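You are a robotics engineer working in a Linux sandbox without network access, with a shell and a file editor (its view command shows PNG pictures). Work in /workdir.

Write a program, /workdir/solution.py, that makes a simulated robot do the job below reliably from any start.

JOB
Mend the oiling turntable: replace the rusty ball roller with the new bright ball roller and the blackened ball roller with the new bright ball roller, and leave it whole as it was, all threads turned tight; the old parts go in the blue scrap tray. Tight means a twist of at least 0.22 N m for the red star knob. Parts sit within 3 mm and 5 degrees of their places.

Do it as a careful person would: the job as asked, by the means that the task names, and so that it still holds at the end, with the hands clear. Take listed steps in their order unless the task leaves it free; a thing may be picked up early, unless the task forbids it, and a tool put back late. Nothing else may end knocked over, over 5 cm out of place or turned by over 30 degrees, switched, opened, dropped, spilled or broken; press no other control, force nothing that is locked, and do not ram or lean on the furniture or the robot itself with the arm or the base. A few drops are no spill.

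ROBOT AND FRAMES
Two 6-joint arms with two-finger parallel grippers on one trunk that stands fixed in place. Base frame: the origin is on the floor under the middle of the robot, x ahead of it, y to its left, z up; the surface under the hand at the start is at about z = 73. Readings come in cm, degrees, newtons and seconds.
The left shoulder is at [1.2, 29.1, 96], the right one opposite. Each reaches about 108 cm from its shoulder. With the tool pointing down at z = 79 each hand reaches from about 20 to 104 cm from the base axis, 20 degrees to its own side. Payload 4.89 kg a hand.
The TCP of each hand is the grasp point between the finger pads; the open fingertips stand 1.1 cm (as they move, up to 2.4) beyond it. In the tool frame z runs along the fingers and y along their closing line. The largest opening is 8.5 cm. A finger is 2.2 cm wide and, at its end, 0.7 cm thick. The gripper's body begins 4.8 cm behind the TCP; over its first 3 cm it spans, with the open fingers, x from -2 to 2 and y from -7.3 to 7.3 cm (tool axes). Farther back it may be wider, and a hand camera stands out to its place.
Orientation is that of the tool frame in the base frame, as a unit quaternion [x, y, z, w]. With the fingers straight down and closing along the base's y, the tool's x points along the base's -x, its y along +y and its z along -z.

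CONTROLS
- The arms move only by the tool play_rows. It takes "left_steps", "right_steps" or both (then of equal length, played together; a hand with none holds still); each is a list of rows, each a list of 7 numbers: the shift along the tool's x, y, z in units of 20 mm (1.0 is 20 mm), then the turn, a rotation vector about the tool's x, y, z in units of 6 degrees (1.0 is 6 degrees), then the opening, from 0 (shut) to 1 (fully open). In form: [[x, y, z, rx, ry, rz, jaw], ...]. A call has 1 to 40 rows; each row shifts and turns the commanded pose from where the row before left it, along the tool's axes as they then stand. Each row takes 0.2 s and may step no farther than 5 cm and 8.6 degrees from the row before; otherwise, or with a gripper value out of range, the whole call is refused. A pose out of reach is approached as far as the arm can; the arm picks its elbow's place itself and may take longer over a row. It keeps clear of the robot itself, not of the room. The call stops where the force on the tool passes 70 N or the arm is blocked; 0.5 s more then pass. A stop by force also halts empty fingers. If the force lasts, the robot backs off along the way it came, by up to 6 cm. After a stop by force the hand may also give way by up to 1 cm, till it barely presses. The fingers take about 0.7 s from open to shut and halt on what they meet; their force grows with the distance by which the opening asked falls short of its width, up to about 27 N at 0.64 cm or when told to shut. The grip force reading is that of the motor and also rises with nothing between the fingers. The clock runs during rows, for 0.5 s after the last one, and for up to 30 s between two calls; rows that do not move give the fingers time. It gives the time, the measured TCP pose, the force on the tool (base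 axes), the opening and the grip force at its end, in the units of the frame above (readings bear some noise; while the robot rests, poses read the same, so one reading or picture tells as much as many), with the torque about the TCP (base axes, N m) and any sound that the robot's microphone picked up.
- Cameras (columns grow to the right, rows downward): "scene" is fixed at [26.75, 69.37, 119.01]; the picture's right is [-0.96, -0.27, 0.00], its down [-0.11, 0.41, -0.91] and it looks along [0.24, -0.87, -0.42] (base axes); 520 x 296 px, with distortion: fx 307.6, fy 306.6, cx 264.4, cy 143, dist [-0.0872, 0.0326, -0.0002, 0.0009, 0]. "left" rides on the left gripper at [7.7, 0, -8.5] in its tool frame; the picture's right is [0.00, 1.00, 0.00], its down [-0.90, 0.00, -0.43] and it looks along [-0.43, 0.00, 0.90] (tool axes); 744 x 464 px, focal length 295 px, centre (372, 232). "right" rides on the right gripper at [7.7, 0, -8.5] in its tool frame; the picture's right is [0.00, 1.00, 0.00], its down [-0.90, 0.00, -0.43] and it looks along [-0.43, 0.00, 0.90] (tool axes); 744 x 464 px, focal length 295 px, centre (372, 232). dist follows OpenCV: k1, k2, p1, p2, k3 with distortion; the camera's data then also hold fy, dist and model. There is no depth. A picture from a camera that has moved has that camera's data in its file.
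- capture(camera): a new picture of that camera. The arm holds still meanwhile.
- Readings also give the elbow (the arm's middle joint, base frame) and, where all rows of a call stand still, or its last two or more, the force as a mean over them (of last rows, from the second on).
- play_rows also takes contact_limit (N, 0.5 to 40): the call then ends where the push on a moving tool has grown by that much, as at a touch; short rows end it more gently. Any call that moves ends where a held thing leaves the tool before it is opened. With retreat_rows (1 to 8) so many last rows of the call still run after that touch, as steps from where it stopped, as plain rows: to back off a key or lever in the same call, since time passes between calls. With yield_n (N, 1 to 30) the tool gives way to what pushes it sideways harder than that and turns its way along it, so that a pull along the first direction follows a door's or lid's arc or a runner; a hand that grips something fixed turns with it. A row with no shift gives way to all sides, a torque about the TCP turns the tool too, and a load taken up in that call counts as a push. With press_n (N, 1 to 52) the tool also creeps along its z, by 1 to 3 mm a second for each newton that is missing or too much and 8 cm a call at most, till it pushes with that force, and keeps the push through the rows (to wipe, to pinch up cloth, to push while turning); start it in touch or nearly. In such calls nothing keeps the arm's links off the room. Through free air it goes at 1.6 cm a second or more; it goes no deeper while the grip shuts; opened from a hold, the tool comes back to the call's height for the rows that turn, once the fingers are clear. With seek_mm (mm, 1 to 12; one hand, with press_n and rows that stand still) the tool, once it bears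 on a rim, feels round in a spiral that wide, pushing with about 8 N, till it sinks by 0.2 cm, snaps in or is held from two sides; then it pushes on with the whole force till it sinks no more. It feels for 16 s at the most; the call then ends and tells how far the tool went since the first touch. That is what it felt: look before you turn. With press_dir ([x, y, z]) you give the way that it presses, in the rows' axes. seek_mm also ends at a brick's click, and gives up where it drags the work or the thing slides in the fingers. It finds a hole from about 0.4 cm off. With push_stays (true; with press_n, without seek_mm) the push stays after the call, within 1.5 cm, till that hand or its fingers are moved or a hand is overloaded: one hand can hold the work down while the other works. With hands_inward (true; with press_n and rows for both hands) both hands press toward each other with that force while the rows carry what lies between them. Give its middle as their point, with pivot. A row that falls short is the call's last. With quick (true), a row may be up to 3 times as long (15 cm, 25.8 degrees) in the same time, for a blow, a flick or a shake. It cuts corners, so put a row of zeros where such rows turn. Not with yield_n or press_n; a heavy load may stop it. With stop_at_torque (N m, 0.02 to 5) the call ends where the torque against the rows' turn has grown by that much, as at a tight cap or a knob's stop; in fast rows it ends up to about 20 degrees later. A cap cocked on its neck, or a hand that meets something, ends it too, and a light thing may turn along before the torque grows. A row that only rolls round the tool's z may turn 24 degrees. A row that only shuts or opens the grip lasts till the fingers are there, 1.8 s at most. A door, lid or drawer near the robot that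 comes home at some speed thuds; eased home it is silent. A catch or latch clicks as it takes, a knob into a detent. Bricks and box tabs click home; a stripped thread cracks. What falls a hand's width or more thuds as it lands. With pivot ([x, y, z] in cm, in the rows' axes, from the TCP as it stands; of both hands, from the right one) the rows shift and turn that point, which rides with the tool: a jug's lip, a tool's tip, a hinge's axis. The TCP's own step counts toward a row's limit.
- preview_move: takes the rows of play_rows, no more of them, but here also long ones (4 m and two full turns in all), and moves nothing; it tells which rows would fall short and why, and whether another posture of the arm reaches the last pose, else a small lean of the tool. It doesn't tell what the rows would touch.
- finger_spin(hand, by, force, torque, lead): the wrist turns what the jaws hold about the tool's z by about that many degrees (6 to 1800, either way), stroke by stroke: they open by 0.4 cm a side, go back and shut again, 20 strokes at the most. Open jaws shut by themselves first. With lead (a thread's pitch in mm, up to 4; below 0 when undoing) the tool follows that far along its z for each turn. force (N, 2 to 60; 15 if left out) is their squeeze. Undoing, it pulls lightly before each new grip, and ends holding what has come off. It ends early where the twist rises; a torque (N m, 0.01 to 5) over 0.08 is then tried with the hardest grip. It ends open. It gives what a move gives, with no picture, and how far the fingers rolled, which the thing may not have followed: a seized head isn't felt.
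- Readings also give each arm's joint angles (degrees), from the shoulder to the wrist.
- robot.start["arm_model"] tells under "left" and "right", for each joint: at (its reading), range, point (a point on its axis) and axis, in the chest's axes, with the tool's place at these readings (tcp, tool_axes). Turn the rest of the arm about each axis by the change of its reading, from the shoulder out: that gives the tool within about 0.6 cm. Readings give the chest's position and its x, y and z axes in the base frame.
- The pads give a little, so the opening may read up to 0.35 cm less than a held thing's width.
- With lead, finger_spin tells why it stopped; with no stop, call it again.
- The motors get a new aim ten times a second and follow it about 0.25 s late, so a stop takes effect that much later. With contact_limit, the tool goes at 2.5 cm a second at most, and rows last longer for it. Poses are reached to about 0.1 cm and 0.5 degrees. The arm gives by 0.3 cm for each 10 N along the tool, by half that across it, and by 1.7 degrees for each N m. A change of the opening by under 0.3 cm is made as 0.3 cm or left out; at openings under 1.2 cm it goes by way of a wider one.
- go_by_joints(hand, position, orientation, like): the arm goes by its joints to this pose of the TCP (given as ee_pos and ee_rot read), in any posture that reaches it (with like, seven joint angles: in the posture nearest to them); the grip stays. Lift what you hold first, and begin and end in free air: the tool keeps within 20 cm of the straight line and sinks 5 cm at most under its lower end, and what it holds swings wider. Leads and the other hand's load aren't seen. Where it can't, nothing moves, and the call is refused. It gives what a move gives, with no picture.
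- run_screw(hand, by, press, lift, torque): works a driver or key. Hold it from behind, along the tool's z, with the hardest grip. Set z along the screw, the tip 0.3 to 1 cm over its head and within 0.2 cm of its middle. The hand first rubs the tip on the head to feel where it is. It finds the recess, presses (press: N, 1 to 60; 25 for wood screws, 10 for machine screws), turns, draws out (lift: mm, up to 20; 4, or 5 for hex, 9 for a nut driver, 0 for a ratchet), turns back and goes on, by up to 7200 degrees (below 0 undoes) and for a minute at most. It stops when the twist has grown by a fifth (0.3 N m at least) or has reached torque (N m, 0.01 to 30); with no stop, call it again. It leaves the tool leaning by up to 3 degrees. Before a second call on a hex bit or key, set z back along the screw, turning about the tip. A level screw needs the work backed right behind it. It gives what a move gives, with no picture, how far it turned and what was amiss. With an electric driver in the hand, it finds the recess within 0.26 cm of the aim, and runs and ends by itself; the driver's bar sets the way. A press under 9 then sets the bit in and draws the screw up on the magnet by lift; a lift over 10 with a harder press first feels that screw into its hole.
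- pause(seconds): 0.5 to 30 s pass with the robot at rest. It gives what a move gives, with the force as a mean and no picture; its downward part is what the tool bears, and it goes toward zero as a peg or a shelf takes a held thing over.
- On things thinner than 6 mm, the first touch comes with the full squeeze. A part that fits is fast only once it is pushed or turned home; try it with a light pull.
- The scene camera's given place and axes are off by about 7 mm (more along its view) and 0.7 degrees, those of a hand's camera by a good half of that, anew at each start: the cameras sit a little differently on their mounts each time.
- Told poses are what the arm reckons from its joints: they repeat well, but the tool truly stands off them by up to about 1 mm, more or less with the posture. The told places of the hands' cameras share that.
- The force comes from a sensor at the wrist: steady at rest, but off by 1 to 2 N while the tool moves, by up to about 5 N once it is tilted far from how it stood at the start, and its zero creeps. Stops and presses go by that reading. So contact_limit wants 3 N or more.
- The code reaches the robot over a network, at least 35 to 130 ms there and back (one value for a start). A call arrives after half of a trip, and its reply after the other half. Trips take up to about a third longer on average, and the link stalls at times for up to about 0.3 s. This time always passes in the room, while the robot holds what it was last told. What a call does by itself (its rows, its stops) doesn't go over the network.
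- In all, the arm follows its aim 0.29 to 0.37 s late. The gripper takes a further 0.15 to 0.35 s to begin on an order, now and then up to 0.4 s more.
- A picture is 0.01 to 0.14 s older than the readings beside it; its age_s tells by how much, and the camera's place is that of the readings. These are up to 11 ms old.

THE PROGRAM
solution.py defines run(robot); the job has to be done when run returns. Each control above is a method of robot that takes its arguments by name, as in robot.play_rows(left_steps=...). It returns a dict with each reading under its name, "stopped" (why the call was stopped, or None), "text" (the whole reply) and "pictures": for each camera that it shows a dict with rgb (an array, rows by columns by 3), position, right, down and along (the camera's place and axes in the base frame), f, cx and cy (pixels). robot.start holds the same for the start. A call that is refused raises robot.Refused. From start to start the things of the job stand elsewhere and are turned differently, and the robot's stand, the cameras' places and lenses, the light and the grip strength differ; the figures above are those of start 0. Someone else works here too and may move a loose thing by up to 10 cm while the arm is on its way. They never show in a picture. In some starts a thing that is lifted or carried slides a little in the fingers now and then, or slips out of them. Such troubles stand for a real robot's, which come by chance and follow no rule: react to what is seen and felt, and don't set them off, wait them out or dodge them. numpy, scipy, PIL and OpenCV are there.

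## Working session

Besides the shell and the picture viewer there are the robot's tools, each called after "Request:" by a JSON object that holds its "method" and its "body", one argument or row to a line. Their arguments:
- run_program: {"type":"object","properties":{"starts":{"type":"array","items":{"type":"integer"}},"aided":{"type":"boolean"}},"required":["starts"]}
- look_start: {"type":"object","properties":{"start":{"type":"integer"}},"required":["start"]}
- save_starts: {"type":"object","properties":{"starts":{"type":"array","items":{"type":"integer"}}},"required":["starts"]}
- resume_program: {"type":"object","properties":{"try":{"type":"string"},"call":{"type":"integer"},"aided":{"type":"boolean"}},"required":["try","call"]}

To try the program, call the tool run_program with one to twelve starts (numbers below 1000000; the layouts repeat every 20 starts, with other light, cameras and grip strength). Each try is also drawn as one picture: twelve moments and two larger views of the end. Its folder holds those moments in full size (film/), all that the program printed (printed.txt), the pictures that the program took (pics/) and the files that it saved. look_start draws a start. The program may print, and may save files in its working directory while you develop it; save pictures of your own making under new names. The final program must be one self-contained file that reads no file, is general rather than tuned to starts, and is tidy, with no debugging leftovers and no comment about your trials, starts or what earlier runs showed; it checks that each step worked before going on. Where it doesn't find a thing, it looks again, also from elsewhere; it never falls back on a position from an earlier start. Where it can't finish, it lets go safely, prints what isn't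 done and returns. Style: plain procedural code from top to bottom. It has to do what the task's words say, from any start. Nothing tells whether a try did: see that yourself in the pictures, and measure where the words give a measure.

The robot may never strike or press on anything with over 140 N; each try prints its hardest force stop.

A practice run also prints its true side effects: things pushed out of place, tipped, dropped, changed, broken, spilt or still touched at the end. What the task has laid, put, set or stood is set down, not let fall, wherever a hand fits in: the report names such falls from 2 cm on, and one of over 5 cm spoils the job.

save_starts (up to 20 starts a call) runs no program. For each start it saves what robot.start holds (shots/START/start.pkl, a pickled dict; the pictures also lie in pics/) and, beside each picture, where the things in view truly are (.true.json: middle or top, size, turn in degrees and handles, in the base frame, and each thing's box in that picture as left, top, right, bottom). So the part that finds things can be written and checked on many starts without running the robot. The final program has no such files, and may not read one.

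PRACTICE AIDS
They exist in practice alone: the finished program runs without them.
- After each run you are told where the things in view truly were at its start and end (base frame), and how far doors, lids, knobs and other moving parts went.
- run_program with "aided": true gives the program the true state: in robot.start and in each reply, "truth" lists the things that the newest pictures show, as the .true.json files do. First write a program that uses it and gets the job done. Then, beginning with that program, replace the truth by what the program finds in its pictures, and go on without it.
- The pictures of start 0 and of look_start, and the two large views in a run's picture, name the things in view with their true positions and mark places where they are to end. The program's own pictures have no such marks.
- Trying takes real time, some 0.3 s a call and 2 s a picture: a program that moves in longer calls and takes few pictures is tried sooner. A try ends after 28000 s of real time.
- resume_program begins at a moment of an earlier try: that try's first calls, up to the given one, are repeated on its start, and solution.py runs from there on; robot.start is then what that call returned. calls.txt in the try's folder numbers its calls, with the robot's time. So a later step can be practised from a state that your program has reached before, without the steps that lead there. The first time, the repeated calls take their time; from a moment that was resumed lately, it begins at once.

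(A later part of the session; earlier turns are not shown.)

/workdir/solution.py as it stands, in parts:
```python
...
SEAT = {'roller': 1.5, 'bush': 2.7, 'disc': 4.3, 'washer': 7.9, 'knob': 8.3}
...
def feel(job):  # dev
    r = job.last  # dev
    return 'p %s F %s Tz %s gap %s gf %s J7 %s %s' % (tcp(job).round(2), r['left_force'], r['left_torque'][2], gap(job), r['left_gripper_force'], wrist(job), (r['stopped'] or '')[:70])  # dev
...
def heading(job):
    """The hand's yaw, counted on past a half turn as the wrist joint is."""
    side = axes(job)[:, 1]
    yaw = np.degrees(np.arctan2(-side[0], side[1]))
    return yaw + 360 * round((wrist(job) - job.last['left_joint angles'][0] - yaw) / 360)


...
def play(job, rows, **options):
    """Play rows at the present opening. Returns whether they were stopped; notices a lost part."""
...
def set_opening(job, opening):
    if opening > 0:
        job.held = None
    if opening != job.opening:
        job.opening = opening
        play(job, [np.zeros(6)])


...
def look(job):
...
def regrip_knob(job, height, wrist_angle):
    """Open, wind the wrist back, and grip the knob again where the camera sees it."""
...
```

View /workdir/runs/014_start0/film.png

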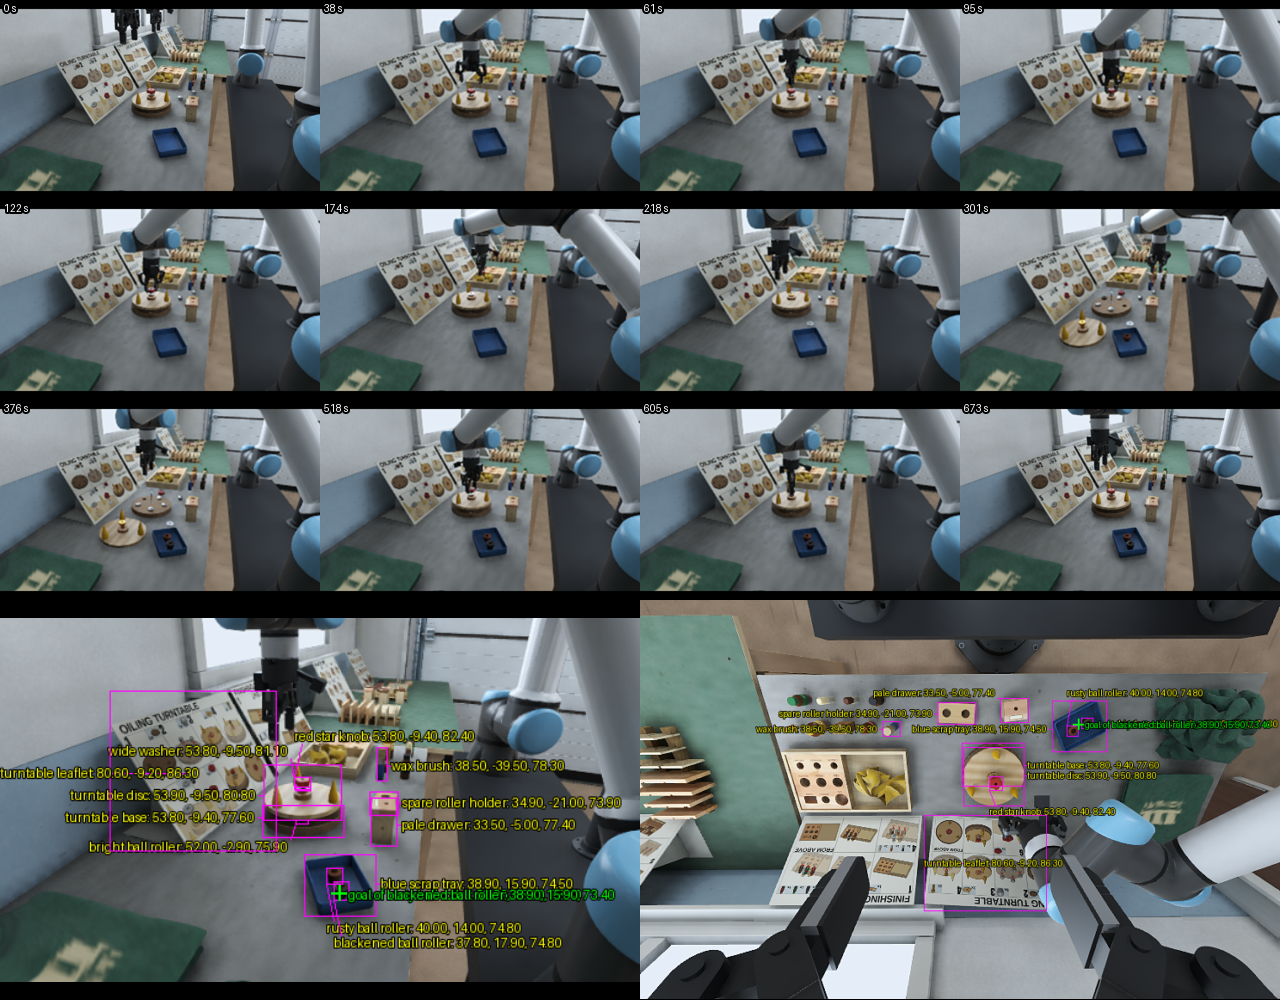

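```bash
cd /workdir; for s in 1 22 23 24 25; do echo == $s; grep "twists\|run down\|knob on\|knob turned\|MISHAP\|SOUND\|STOP\|SHORT\|END\|bush" runs/014_start$s/log.txt | cut -c1-250; done
```

```text
== 1
 422.0 #323 bush [ 0.12  0.08 -0.2 ] 0.88 T [49.1, -18.6, 85.7] y-80.0 t0
 425.4 #326 bush [ 0.12  0.08 -0.2 ] 0.88 T [49.1, -18.5, 84.1] y-80.0 t0
 502.1 #388 knob on -0.21 p [ 49.11 -18.52  11.68] F [0.0, -0.5, -0.4] Tz 0.01 gap 4.0 gf 35.1 J7 159.9 stopped in row 9 (left hand): the force on the tool changed by as much
 506.1 #389 knob turned p [ 49.12 -18.52  11.56] F [-1.1, 0.1, 3.7] Tz 0.05 gap 4.0 gf 36.0 J7 -160.2 
 520.1 #396 run down 8.87 False p [ 49.1  -18.53  11.47] F [0.1, -1.7, 3.1] Tz 0.05 gap 3.95 gf 35.5 J7 -160.0 
 532.1 #402 run down 8.76 False p [ 49.13 -18.52  11.31] F [0.3, -0.4, 2.5] Tz 0.02 gap 3.92 gf 35.3 J7 -160.0 
 544.2 #408 run down 8.65 False p [ 49.12 -18.52  11.15] F [0.6, -1.2, 0.1] Tz 0.03 gap 3.88 gf 35.8 J7 -159.9 
 555.1 #414 run down 8.54 False p [ 49.13 -18.51  11.12] F [-0.3, -0.2, 2.6] Tz 0.04 gap 3.8 gf 35.8 J7 -159.8 
 572.1 #420 run down 8.43 False p [ 49.12 -18.51  11.02] F [-2.9, 2.3, 13.8] Tz 0.05 gap 3.85 gf 35.2 J7 -158.8 
 588.0 #426 run down 8.32 True p [ 49.11 -18.54  10.91] F [-1.1, -1.4, 0.7] Tz -0.1 gap 3.92 gf 35.7 J7 -80.5 stopped in row 31 (left hand): the torque grew by the amount asked; th
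 607.8 #440 twists 0.0 [0.   0.07 0.12 0.09 0.15 0.21 0.21 0.26 0.36] p [ 49.12 -18.53  10.91] F [-3.6, 1.6, 13.5] Tz 0.36 gap 3.95 gf 35.7 J7 36.6 
 618.0 #449 END real 1263
== 22
 428.2 #317 bush [ 0.16 -0.12 -0.2 ] 0.96 T [52.1, -13.8, 85.9] y-82.0 t0
 433.6 #322 bush [ 0.16 -0.12 -0.2 ] 0.96 T [52.5, -13.7, 84.1] y-82.0 t0
 506.6 #383 knob on -0.15 p [ 52.31 -13.7   11.72] F [-1.8, 0.8, 0.1] Tz 0.01 gap 3.97 gf 35.9 J7 159.8 stopped in row 8 (left hand): the force on the tool changed by as much
 510.6 #384 knob turned p [ 52.33 -13.7   11.59] F [-4.5, 2.1, 2.7] Tz 0.02 gap 3.97 gf 35.9 J7 -159.6 
 525.1 #391 run down 8.92 False p [ 52.33 -13.69  11.5 ] F [-3.2, -1.8, 0.2] Tz 0.02 gap 3.99 gf 35.7 J7 -160.2 
 537.5 #397 run down 8.81 False p [ 52.3  -13.68  11.31] F [-0.4, -3.3, -0.1] Tz 0.03 gap 3.97 gf 36.1 J7 -159.6 
 549.0 #403 run down 8.7 False p [ 52.33 -13.68  11.27] F [-1.2, -3.3, 2.2] Tz 0.0 gap 3.97 gf 35.7 J7 -160.0 
 561.0 #409 run down 8.58 False p [ 52.37 -13.68  11.11] F [-0.4, -2.2, 0.0] Tz 0.01 gap 3.89 gf 35.6 J7 -159.7 
 577.0 #415 run down 8.47 False p [ 52.35 -13.69  11.  ] F [-3.1, 3.3, 14.5] Tz 0.02 gap 3.8 gf 35.9 J7 -159.1 
 593.0 #421 run down 8.36 True p [ 52.35 -13.69  10.97] F [0.3, 0.3, 0.9] Tz -0.12 gap 3.84 gf 35.1 J7 -87.6 stopped in row 33 (left hand): the torque grew by the amount asked; th
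 607.1 #431 twists -0.01 [0.   0.09 0.11 0.17 0.11] p [ 52.49 -13.7   10.98] F [0.1, -1.1, 12.9] Tz 0.1 gap 3.8 gf 35.7 J7 48.8 
 620.8 #441 twists -0.03 [0.   0.22 0.17 0.07] p [ 52.44 -13.67  10.79] F [-3.4, 3.6, 14.2] Tz 0.04 gap 3.89 gf 32.3 J7 51.6 
 632.2 #450 twists -0.02 [0.   0.23 0.13] p [ 52.34 -13.69  10.9 ] F [-3.0, 3.5, 14.3] Tz 0.11 gap 3.93 gf 34.1 J7 55.0 
 645.3 #460 twists -0.02 [0.   0.19 0.15 0.07] p [ 52.42 -13.68  10.83] F [-0.8, 2.1, 13.9] Tz 0.05 gap 3.89 gf 32.8 J7 51.6 
 655.7 #469 END real 1290
== 23
 364.9 #281 MISHAP a part is not where it was last seen p [ 31.94 -35.85   7.19] F [0.2, -0.3, 0.5] Tz 0.01 gap 4.4 gf 0.0 J7 -87.9 
 433.5 #337 bush [ 0.   -0.04  0.  ] 0.89 T [55.7, -9.1, 85.7] y-87.0 t0
 437.0 #340 bush [ 0.   -0.04  0.  ] 0.89 T [55.7, -9.1, 84.1] y-87.0 t0
 509.8 #400 knob on -0.18 p [55.75 -9.11 11.69] F [2.5, 0.1, -0.5] Tz 0.02 gap 3.81 gf 32.0 J7 159.9 stopped in row 8 (left hand): the force on the tool changed by as much
 513.7 #401 knob turned p [55.76 -9.11 11.59] F [3.1, -0.3, 3.4] Tz 0.04 gap 3.81 gf 32.6 J7 -160.0 
 525.6 #408 run down 8.92 False p [55.71 -9.09 11.5 ] F [0.0, -0.1, 2.6] Tz 0.05 gap 3.87 gf 32.9 J7 -160.2 
 536.7 #414 run down 8.81 False p [55.68 -9.08 11.34] F [-1.2, -2.2, 0.0] Tz 0.03 gap 3.92 gf 32.7 J7 -160.1 
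 547.6 #420 run down 8.7 False p [55.68 -9.07 11.3 ] F [-0.7, -2.7, 2.7] Tz 0.05 gap 3.96 gf 32.6 J7 -160.4 
 559.0 #426 run down 8.59 False p [55.64 -9.07 11.14] F [-2.5, -4.6, 1.4] Tz 0.04 gap 3.96 gf 32.8 J7 -160.5 
 577.8 #432 run down 8.48 False p [55.65 -9.08 10.86] F [-5.1, 0.7, 16.3] Tz 0.05 gap 4.0 gf 32.7 J7 -158.5 
 595.8 #438 run down 8.37 True p [55.73 -9.09 10.58] F [0.6, 0.6, 1.1] Tz -0.07 gap 3.81 gf 32.9 J7 -83.9 stopped in row 32 (left hand): the torque grew by the amount asked; th
 610.7 #449 twists 0.0 [0.   0.08 0.07 0.09 0.09 0.  ] p [55.75 -9.09 10.89] F [-3.6, 3.3, 16.7] Tz 0.0 gap 3.81 gf 32.5 J7 45.1 
 621.7 #458 twists 0.01 [0.   0.1  0.02] p [55.73 -9.08 10.83] F [-0.8, 1.3, 14.9] Tz 0.03 gap 3.92 gf 31.0 J7 54.2 
 648.1 #477 twists 0.0 [0.   0.04 0.01 0.08 0.1  0.14 0.1  0.2  0.21 0.27 0.29 0.27 0.41] p [55.82 -9.14 10.5 ] F [-2.1, 2.1, 16.9] Tz 0.41 gap 3.81 gf 28.5 J7 25.1 
 658.9 #486 END real 1357
== 24
 463.5 #335 bush [ 0.12  0.   -0.1 ] 0.9 T [54.7, -24.5, 85.7] y-82.0 t0
 467.2 #338 bush [ 0.12  0.   -0.2 ] 0.91 T [54.5, -24.4, 84.1] y-82.0 t0
 544.1 #398 knob on -0.13 p [ 54.52 -24.44  11.66] F [-0.2, -0.5, 1.1] Tz 0.02 gap 4.0 gf 31.8 J7 159.7 stopped in row 7 (left hand): the force on the tool changed by as much
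 548.1 #399 knob turned p [ 54.51 -24.44  11.55] F [-0.5, -1.1, 4.0] Tz 0.05 gap 4.0 gf 31.8 J7 -160.2 
 561.7 #406 run down 8.96 False p [ 54.52 -24.41  11.45] F [0.0, 0.2, 0.8] Tz 0.03 gap 3.96 gf 31.7 J7 -159.9 
 574.0 #412 run down 8.85 False p [ 54.52 -24.42  11.45] F [-0.6, 0.2, 3.4] Tz 0.04 gap 3.96 gf 32.2 J7 -160.1 
 587.0 #418 run down 8.73 False p [ 54.5  -24.42  11.32] F [-4.3, 3.2, 3.6] Tz 0.05 gap 3.84 gf 29.4 J7 -159.9 
 600.0 #424 run down 8.62 False p [ 54.5  -24.4   11.16] F [0.3, -1.1, 3.4] Tz 0.03 gap 3.84 gf 31.6 J7 -159.9 
 611.8 #430 run down 8.51 False p [ 54.53 -24.42  11.06] F [-0.6, -0.1, 3.7] Tz 0.05 gap 3.88 gf 31.4 J7 -160.5 
 630.0 #436 run down 8.4 True p [ 54.5  -24.4   10.94] F [0.3, -1.0, 1.7] Tz -0.08 gap 3.92 gf 32.0 J7 -86.5 stopped in row 32 (left hand): the torque grew by the amount asked; th
 650.0 #450 twists 0.02 [0.   0.09 0.1  0.14 0.16 0.21 0.24 0.29 0.33] p [ 54.62 -24.45  10.93] F [-3.4, 3.3, 15.7] Tz 0.35 gap 3.92 gf 32.2 J7 36.8 
 660.6 #459 END real 1321
== 25
 418.5 #317 bush [ 0.16 -0.08 -0.2 ] 0.94 T [51.0, -12.1, 85.9] y-87.0 t0
 422.8 #321 bush [ 0.12  0.   -0.1 ] 0.94 T [50.9, -12.0, 84.1] y-87.0 t0
 495.0 #380 knob on -0.11 p [ 50.77 -11.97  11.79] F [1.1, 0.7, -0.2] Tz -0.01 gap 3.96 gf 28.2 J7 159.8 stopped in row 7 (left hand): the force on the tool changed by as much
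 498.9 #381 knob turned p [ 50.8  -11.94  11.67] F [3.9, -0.7, 3.3] Tz 0.03 gap 3.96 gf 28.7 J7 -159.9 
 512.0 #388 run down 8.97 False p [ 50.77 -11.96  11.51] F [-0.1, 0.5, 3.1] Tz 0.03 gap 4.0 gf 28.6 J7 -160.5 
 523.3 #394 run down 8.86 False p [ 50.78 -11.95  11.47] F [2.1, 1.2, 3.0] Tz 0.02 gap 4.0 gf 28.3 J7 -160.0 
 534.3 #400 run down 8.75 False p [ 50.76 -11.97  11.28] F [0.1, 0.1, -0.3] Tz 0.02 gap 3.96 gf 28.6 J7 -160.0 
 545.5 #406 run down 8.64 False p [ 50.75 -11.94  11.17] F [0.1, 0.4, -0.1] Tz -0.03 gap 3.96 gf 28.6 J7 -159.8 
 557.5 #412 run down 8.53 False p [ 50.77 -11.94  11.07] F [0.2, 1.2, 1.5] Tz 0.01 gap 3.89 gf 28.2 J7 -160.2 
 572.9 #418 run down 8.42 True p [ 50.79 -11.92  10.96] F [0.1, 0.1, 0.7] Tz -0.1 gap 3.8 gf 28.4 J7 -83.2 stopped in row 32 (left hand): the torque grew by the amount asked; th
 590.9 #431 twists -0.01 [0.   0.07 0.1  0.14 0.15 0.22 0.29 0.31] p [ 50.81 -11.95  10.95] F [-4.9, 3.3, 16.2] Tz 0.3 gap 3.8 gf 28.5 J7 39.8 
 601.3 #440 END real 1216
```

```bash
cd /workdir; for d in runs/007_start0 runs/008_start0 runs/009_start0; do echo $d; wc -l $d/printed.txt $d/calls.txt; done; sed -n 1,200p runs/009_start0/solution.py | tail -40; cut -c1-200 runs/009_start0/printed.txt | tail -40
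```

```text
runs/007_start0
   49 runs/007_start0/printed.txt
  232 runs/007_start0/calls.txt
  281 total
runs/008_start0
   49 runs/008_start0/printed.txt
  248 runs/008_start0/calls.txt
  297 total
runs/009_start0
   45 runs/009_start0/printed.txt
  278 runs/009_start0/calls.txt
  323 total
        y=least_squares(lambda v:((project(p,ring(np.r_[v,c[2]],r,e[0]),M)-e[1])*e[2]).sum(1),y,loss='cauchy',f_scale=.3).x
    return y

def fine(robot, p, R, jaw, tol=0.03):
    for k in range(6):
        move(robot, 'left', p, R, jaw)
        e = pose('left')[0] - p
        if np.hypot(*e[:2]) < tol: break
    print('  fine', k, e.round(2))


def run(robot):
    note(robot.start)
    h = 'left'
    R = down(0)
    brief(h, 'resumed'); show(robot, h, ('wide washer',))
    w = np.array([58.02, -27.1])
    for z in (84, 80, 77):
        move(robot, h, [*w, z], R, 0.55, step=5); brief(h, 'down'); show(robot, h, ('wide washer',))
    w = loc(robot, [*w, 73.4], 1.68, 2); print(w)
    move(robot, h, [*w, 75.4], R, 0.55, step=5); brief(h, 'down'); show(robot, h, ('wide washer',))
    still(robot, h, 0, 1); brief(h, 'washer'); show(robot, h, ('wide washer',))
    c = np.array([53.855, -9.42])
    move(robot, h, [*w, 88], R, 0)
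    move(robot, h, [*c, 88], R, 0)
    p = pose(h)[0]; off = loc(robot, p + [0, 0, -2.0], 1.68) - p[:2]; print('washer off', off)
    fine(robot, np.r_[c - off, 85], R, 0, 0.06)
    move(robot, h, [*(c - off), 82.8], R, 0, step=0.15, contact_limit=3); brief(h, 'washer on')
    still(robot, h, 0.6, 1)
    move(robot, h, [*c, 89], R, 0.6, step=5); show(robot, h, ('wide washer', 'turntable base'))
    k = np.array([49.96, -27.1])
    move(robot, h, [*k, 89], R, 0.6, step=5)
    move(robot, h, [*k, 75.75], R, 0.6, step=5); still(robot, h, 0, 1); brief(h, 'knob')
    move(robot, h, [*k, 88], R, 0)
    move(robot, h, [*c, 88], R, 0)
    yawto(robot, h, 125, 0); R = down(125)
    p = pose(h)[0]; off = loc(robot, p + [0, 0, -0.65], .43) - p[:2]; print('knob off', off)
    fine(robot, np.r_[c - off, 85.4], R, 0, 0.06)
    move(robot, h, [*(c - off), 84], R, 0, step=0.1, contact_limit=3); brief(h, 'knob on')
    r = roll(robot, h, 324, 0, press_n=4, pivot=[*map(float, R.T @ np.r_[off, 0])]); brief(h, 'turned'); extra(r)
   T wide washer [58.0, -27.1, 73.2] y-93.0 t0
down rt 170 t 276.9 p [57.99, -27.08, 76.95] yaw 0.2 F [-0.1, 0.5, 0.1] T [-0.08, -0.02, 0.03] gap 4.65 gf 0.0 J7 44.2 
   T wide washer [58.0, -27.1, 73.2] y-93.0 t0
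[ 57.9732163  -27.12402885]
down rt 174 t 278.1 p [58.0, -27.1, 75.47] yaw -0.3 F [-0.3, 0.1, -0.2] T [-0.04, -0.05, 0.01] gap 4.65 gf 0.0 J7 43.9 
   T wide washer [58.0, -27.1, 73.2] y-93.0 t0
washer rt 177 t 279.5 p [58.0, -27.12, 75.4] yaw -0.3 F [-0.4, 0.1, 0.2] T [-0.04, -0.06, 0.02] gap 3.39 gf 26.7 J7 43.9 
   T wide washer [58.0, -27.1, 73.2] y-93.0 t0
washer off [-0.03006878 -0.04277993]
  fine 0 [ 0.01 -0.01  0.03]
washer on rt 197 t 288.4 p [53.91, -9.37, 83.36] yaw 0.2 F [0.0, 0.3, 0.8] T [-0.06, -0.03, 0.03] gap 3.39 gf 26.4 J7 36.3 stopped in row 13: 's line, as far along as the tool go
   T base [53.8, -9.4, 77.6] y-92.0 t0; wide washer [53.9, -9.4, 81.1] y-93.0 t0
knob rt 208 t 296.2 p [50.06, -27.05, 75.77] yaw 0.1 F [-0.4, 0.1, -0.3] T [-0.06, -0.05, 0.02] gap 3.96 gf 26.9 J7 48.2 
knob off [-0.02270162 -0.07025306]
  fine 1 [ 0.03  0.03 -0.06]
knob on rt 229 t 306.3 p [53.87, -9.32, 84.83] yaw 125.1 F [-1.3, -0.3, 0.2] T [-0.05, -0.07, -0.01] gap 3.96 gf 26.7 J7 161.0 stopped in row 7: 's line, as far along as the tool got
turned rt 242 t 310.3 p [53.85, -9.33, 84.7] yaw 161.2 F [0.7, -2.9, 3.6] T [0.08, -0.02, 0.05] gap 3.96 gf 26.3 J7 -162.9 
rolled rt 265 t 320.8 p [53.83, -9.32, 84.45] yaw 161.2 F [-1.9, -3.2, -0.5] T [-0.05, -0.07, 0.06] gap 3.96 gf 27.2 J7 -162.9 
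rolled rt 288 t 333.6 p [53.85, -9.34, 84.35] yaw 161.0 F [-0.4, -0.5, 2.3] T [0.03, -0.09, 0.07] gap 3.96 gf 26.3 J7 -163.0 
rolled rt 308 t 345.7 p [53.81, -9.32, 84.14] yaw 161.2 F [-2.9, -0.4, -0.3] T [-0.08, -0.08, 0.07] gap 3.96 gf 26.0 J7 -162.9 
rolled rt 328 t 357.1 p [53.86, -9.34, 84.03] yaw 161.2 F [0.4, -2.8, 1.5] T [-0.01, -0.05, 0.06] gap 3.96 gf 27.2 J7 -162.9 
rolled rt 348 t 368.5 p [53.84, -9.34, 83.92] yaw 161.2 F [-3.0, -0.4, 2.6] T [-0.07, -0.07, 0.07] gap 3.96 gf 27.0 J7 -162.8 
   T base [53.9, -9.3, 77.6] y-92.0 t0; disc [53.9, -9.4, 80.8] y-92.0 t0; red star knob [53.9, -9.3, 82.5] y-80.0 t0
pressed rt 363 t 376.5 p [53.86, -9.32, 83.87] yaw 125.2 F [-4.6, 3.1, 14.7] T [-0.06, 0.02, 0.06] gap 3.96 gf 26.9 J7 161.0 
seat rt 383 t 383.2 p [53.88, -9.37, 83.79] yaw -94.9 F [-0.9, 0.2, 0.7] T [-0.14, -0.05, -0.11] gap 3.96 gf 27.0 J7 -59.0 stopped in row 29: the torque grew by the amount asked; the commanded pose is
   T base [53.9, -9.3, 77.6] y-92.0 t0; disc [53.9, -9.4, 80.8] y-92.0 t0; red star knob [53.9, -9.3, 82.4] y60.0 t0
tw rt 388 t 384.9 p [53.88, -9.38, 83.76] yaw -97.2 F [-4.1, 3.3, 14.9] T [-0.05, 0.01, 0.15] gap 3.96 gf 27.1 J7 -61.4 
tw rt 391 t 386.5 p [53.88, -9.37, 83.76] yaw -99.9 F [-3.4, 2.6, 14.5] T [0.02, 0.12, 0.16] gap 3.96 gf 27.0 J7 -64.0 
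tw rt 395 t 388.1 p [53.88, -9.37, 83.76] yaw -103.1 F [-3.5, 2.6, 14.3] T [0.0, 0.07, 0.19] gap 3.96 gf 27.0 J7 -67.2 
tw rt 398 t 389.6 p [53.88, -9.37, 83.76] yaw -106.0 F [-3.7, 2.4, 14.8] T [0.05, 0.09, 0.25] gap 3.96 gf 27.1 J7 -70.2 
tw rt 401 t 391.2 p [53.88, -9.37, 83.76] yaw -108.7 F [-5.1, 3.0, 16.2] T [0.06, -0.02, 0.28] gap 3.96 gf 26.5 J7 -72.8 
tw rt 404 t 392.8 p [53.85, -9.38, 83.7] yaw -111.8 F [-3.2, 2.4, 14.6] T [-0.01, 0.17, 0.32] gap 3.96 gf 26.4 J7 -75.9 
tw rt 407 t 394.4 p [53.85, -9.4, 83.61] yaw -114.7 F [-3.9, 3.3, 15.0] T [-0.05, 0.05, 0.32] gap 3.96 gf 26.6 J7 -78.7 
tw rt 410 t 396.0 p [53.83, -9.42, 83.56] yaw -118.0 F [-6.2, 2.4, 14.5] T [-0.07, 0.04, 0.29] gap 3.96 gf 26.9 J7 -82.0 
tw rt 414 t 397.7 p [53.83, -9.41, 83.46] yaw -120.9 F [-6.2, 2.2, 15.0] T [0.01, 0.09, 0.26] gap 3.96 gf 26.9 J7 -85.0 
tw rt 417 t 399.3 p [53.83, -9.41, 83.38] yaw -124.1 F [-6.2, 2.1, 14.2] T [-0.02, 0.04, 0.23] gap 3.96 gf 26.9 J7 -88.0 
tw rt 421 t 400.9 p [53.83, -9.43, 83.3] yaw -127.0 F [-5.9, 1.9, 15.3] T [-0.05, 0.06, 0.17] gap 3.93 gf 27.0 J7 -91.1 
tw rt 424 t 402.4 p [53.86, -9.41, 83.22] yaw -130.3 F [-5.7, 2.4, 15.4] T [-0.05, 0.02, 0.12] gap 3.87 gf 26.8 J7 -94.3 
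   T base [53.9, -9.4, 77.6] y-92.0 t0; disc [53.9, -9.4, 80.8] y-92.0 t0; red star knob [53.9, -9.4, 82.4] y43.0 t0
-0.23 -0.18 -0.14 -0.1 -0.1 -0.05 -0.05 -0.05 -0.03 -0.06    T base [53.9, -9.4, 77.6] y-92.0 t0; disc [53.9, -9.4, 80.8] y-92.0 t0; red star knob [53.9, -9.4, 82.4] y73.0 t0
```

```bash
cd /workdir; cat > dev/exp.sh <<'E'
#!/bin/bash
# exp.sh file : solution.py = library + experiment
cd /workdir; cat src/[a-x]_*.py dev/exp_head.py $1 > solution.py; python3 -c "import solution" && echo ok
E
chmod +x dev/exp.sh
cat > dev/exp_head.py <<'E'

def mk(robot, mount, bench, stud, grey, opening=0.0):
    job = SimpleNamespace(robot=robot, last=robot.start, opening=opening, yaw=0.0, pitch=0.0, held=None,
                          bench=bench, mount=np.r_[mount[:3], np.array(mount[3:]) / 100], places={}, pocket_angle=0.0, sound=[], twist=0.0, calls=0)
    job.stud = np.r_[stud, 0.0]; job.grey = np.array(grey)
    if 'left_ee_pos' not in job.last:
        job.last = robot.pause(seconds=0.5)
    job.yaw = heading(job)
    return job
def yaws(job):
    look(job)
    return ' '.join('%s %s %s' % (t['name'][-5:], t['centre'], t['yaw']) for t in job.truth if t['name'] in ('red star knob', 'turntable base'))
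E
cat > dev/e1.py <<'E'
def run(robot):
    job = mk(robot, [-0.57, 0.2, -0.2, 0.31, 0.6, -0.53], 73.01, [53.85, -9.42], [5.03, -0.09, 0.01])
    print(robot.start['text'])
    print(yaws(job))
    print([robot.pause(seconds=0.5)['left_torque'][2] for _ in range(8)])
    set_opening(job, 5.3); print(yaws(job))
    print([robot.pause(seconds=0.5)['left_torque'][2] for _ in range(8)])
    r = robot.pause(seconds=2); print(r['text'])
    regrip_knob(job, SEAT['knob'], 60); print(feel(job))
    play(job, [np.zeros(6)] * 4, press_n=10, push_stays=True); print(feel(job))
    play(job, [[0, 0, 0, 0, 0, 0.25]] * 40, press_n=10, stop_at_torque=0.26); print(feel(job)); print(job.last['text'])
    print(yaws(job))
    set_opening(job, 5.3); print(yaws(job))
    regrip_knob(job, SEAT['knob'], 60); print(feel(job))
    play(job, [np.zeros(6)] * 4, press_n=10, push_stays=True); print(feel(job))
    play(job, [[0, 0, 0, 0, 0, 0.25]] * 40, press_n=10, stop_at_torque=0.32); print(feel(job))
    print(yaws(job))
    set_opening(job, 5.3); print(yaws(job))
E
dev/exp.sh dev/e1.py
```

```text
ok
```

Request:
{"method": "resume_program", "body": {
  "try": "014_start0",
  "call": 414,
  "aided": true
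}}

```text
start 0: the program ran to its end; ended at 644 s after 38 calls; force stops 0; side effects: none; picture: runs/015_start0/film.png
truly, at the start (base frame, cm): turntable base middle [53.8, -9.4, 77.6], turned -92.0 degrees; bright ball roller middle [35.0, -33.1, 74.4], turned -126.0 degrees; bright ball roller middle [41.5, -23.1, 74.4], turned 75.0 degrees; turntable disc middle [53.8, -9.4, 80.8], turned -92.0 degrees; brass bush middle [53.8, -9.4, 78.3], turned -92.0 degrees; wide washer middle [53.8, -9.4, 81.1], turned -92.0 degrees; red star knob middle [53.8, -9.4, 82.4], turned -92.0 degrees; turn scrap top [38.9, 15.9, 73.4], turned -61.0 degrees; yellow duster middle [57.0, -46.4, 75.8], its own corners [[54.4, -43.5, 73.9], [57.6, -54.3, 73.7], [56.2, -43.4, 78.1], [58.3, -37.4, 76.5]], 18% lying open; wax brush middle [38.5, -39.5, 78.3], turned -90.0 degrees; finishing box leaflet middle [79.4, -54.5, 86.3], turned -90.0 degrees; red stain bottle middle [38.5, -46.7, 77.0], turned -90.0 degrees; blue scrap tray middle [38.9, 15.9, 74.5], turned -61.0 degrees; pale drawer middle [33.5, -5.0, 77.4], turned -83.0 degrees; finishing box middle [56.0, -55.5, 75.0], turned -90.0 degrees; turntable leaflet middle [80.6, -9.2, 86.3], turned -94.0 degrees
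truly, at the end (base frame, cm): turntable base middle [53.8, -9.4, 77.6], turned -92.0 degrees; bright ball roller middle [52.0, -2.9, 75.9], turned -92.0 degrees; turntable disc middle [53.8, -9.5, 80.8], turned -92.0 degrees; wide washer middle [53.8, -9.5, 81.1], turned -93.0 degrees; red star knob middle [53.8, -9.4, 82.4], turned 31.0 degrees; rusty ball roller middle [40.0, 14.0, 74.8], turned -162.0 degrees; blackened ball roller middle [37.8, 17.9, 74.8], turned -152.0 degrees; turn scrap top [38.9, 15.9, 73.4], turned -61.0 degrees; pale drawer middle [33.5, -5.0, 77.4], turned -83.0 degrees; spare roller holder middle [34.9, -21.0, 73.9], turned -93.0 degrees; turntable leaflet middle [80.6, -9.2, 86.3], turned -94.0 degrees; blue scrap tray middle [38.9, 15.9, 74.5], turned -61.0 degrees; wax brush middle [38.5, -39.5, 78.3], turned -90.0 degrees; yellow duster middle [57.0, -46.4, 75.8], its own corners [[54.4, -43.5, 73.9], [57.6, -54.3, 73.7], [56.2, -43.4, 78.1], [58.3, -37.4, 76.5]], 18% lying open; red stain bottle middle [38.5, -46.7, 77.0], turned -90.0 degrees; black stain bottle middle [31.0, -43.1, 77.0], turned -90.0 degrees
0.0, 0.0, 0.0, 0.0, 0.0, 0.0, 0.0, 0.0]
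clock: 619.7
left_ee_pos: [53.87, -9.34, 83.91]
left_ee_rot: [0.859, 0.512, 0.004, -0.001]
left_force: [-0.7, 0.6, -0.2]
left_mean force: [-0.68, 0.6, -0.31]
left_torque: [-0.11, -0.09, 0.0]
left_finger_gap: 5.31
left_gripper_force: 0.0
left_joint angles: [36.2, 37.9, 0.0, 85.2, 123.1, 90.5, -82.2]
left_elbow: [26.71, 26.01, 129.51]
right_ee_pos: [33.99, -19.96, 144.98]
right_ee_rot: [-0.001, 1.0, -0.001, 0.001]
right_force: [-0.3, -0.2, 0.7]
right_mean force: [-0.34, -0.15, 0.46]
right_torque: [0.04, -0.05, 0.0]
right_finger_gap: 8.52
right_gripper_force: 0.1
right_joint angles: [16.2, -1.8, 0.0, 40.2, 38.5, 90.1, 16.1]
right_elbow: [4.49, -41.71, 138.5]
chest position: [0.0, 0.01, 95.99]
chest axes: [[1.0, 0.0, 0.0], [0.0, 1.0, 0.0], [0.0, 0.0, 1.0]]
p [53.83 -9.39 10.92] F [-1.8, 3.1, 0.3] Tz 0.01 gap 3.96 gf 26.7 J7 59.8 
p [53.83 -9.39 10.92] F [-2.5, 3.0, 10.0] Tz 0.02 gap 3.96 gf 27.0 J7 59.8 
p [53.91 -9.39 10.81] F [-0.8, 1.2, 1.0] Tz -0.2 gap 3.84 gf 26.6 J7 37.4 stopped in row 16 (left hand): the torque grew by the amount asked; th
clock: 632.6
left_ee_pos: [53.91, -9.39, 83.82]
left_ee_rot: [-0.012, 1.0, -0.002, 0.004]
left_force: [-0.8, 1.2, 1.0]
left_torque: [-0.09, -0.07, -0.2]
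left_finger_gap: 3.84
left_gripper_force: 26.6
left_joint angles: [36.0, 37.9, 0.0, 85.6, 123.8, 90.1, 37.4]
left_elbow: [26.7, 26.1, 129.52]
right_ee_pos: [33.99, -19.96, 144.98]
right_ee_rot: [-0.001, 1.0, -0.001, 0.001]
right_force: [-0.3, -0.1, 0.0]
right_torque: [0.01, -0.07, -0.01]
right_finger_gap: 8.52
right_gripper_force: 0.1
right_joint angles: [16.2, -1.8, 0.0, 40.2, 38.5, 90.1, 16.1]
right_elbow: [4.49, -41.71, 138.5]
left joints allow a turn about the tool's z of: [210.0, -130.0]
chest position: [0.0, 0.01, 95.99]
chest axes: [[1.0, 0.0, 0.0], [0.0, 1.0, 0.0], [0.0, 0.0, 1.0]]
stopped in row 16 (left hand): the torque grew by the amount asked; the commanded pose is now the measured one
 base [53.8, -9.4, 77.6] -92.0  knob [53.8, -9.4, 82.4] 35.0
 base [53.8, -9.4, 77.6] -92.0  knob [53.8, -9.4, 82.4] 35.0
p [53.81 -9.42 10.92] F [0.5, 0.6, -0.7] Tz 0.01 gap 3.96 gf 26.6 J7 59.8 
p [53.81 -9.42 10.91] F [-2.3, 2.8, 9.5] Tz 0.03 gap 3.96 gf 26.7 J7 59.8 
p [53.81 -9.42 10.91] F [-0.5, 1.2, 0.8] Tz -0.13 gap 3.96 gf 26.9 J7 55.2 stopped in row 4 (left hand): the torque grew by the amount asked; the
 base [53.8, -9.4, 77.6] -92.0  knob [53.8, -9.4, 82.4] 31.0
 base [53.8, -9.4, 77.6] -92.0  knob [53.8, -9.4, 82.4] 31.0
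```

```bash
cd /workdir; head -40 runs/015_start0/printed.txt | grep -v "^right\|^left_[ej]\|chest"
```

```text
clock: 598.2
left_force: [0.8, 0.5, 0.3]
left_torque: [-0.07, -0.01, -0.1]
left_finger_gap: 3.96
left_gripper_force: 26.5
left joints allow a turn about the tool's z of: [90.0, -250.0]
stopped in row 32 (left hand): the torque grew by the amount asked; the commanded pose is now the measured one
 base [53.8, -9.4, 77.6] -92.0  knob [53.8, -9.4, 82.4] 50.0
[-0.06, -0.04, -0.02, -0.03, -0.05, -0.03, -0.03, -0.04]
 base [53.8, -9.4, 77.6] -92.0  knob [53.8, -9.4, 82.4] 50.0
[0.0, 0.0, 0.0, 0.0, 0.0, 0.0, 0.0, 0.0]
clock: 619.7
left_force: [-0.7, 0.6, -0.2]
left_mean force: [-0.68, 0.6, -0.31]
left_torque: [-0.11, -0.09, 0.0]
left_finger_gap: 5.31
left_gripper_force: 0.0
```

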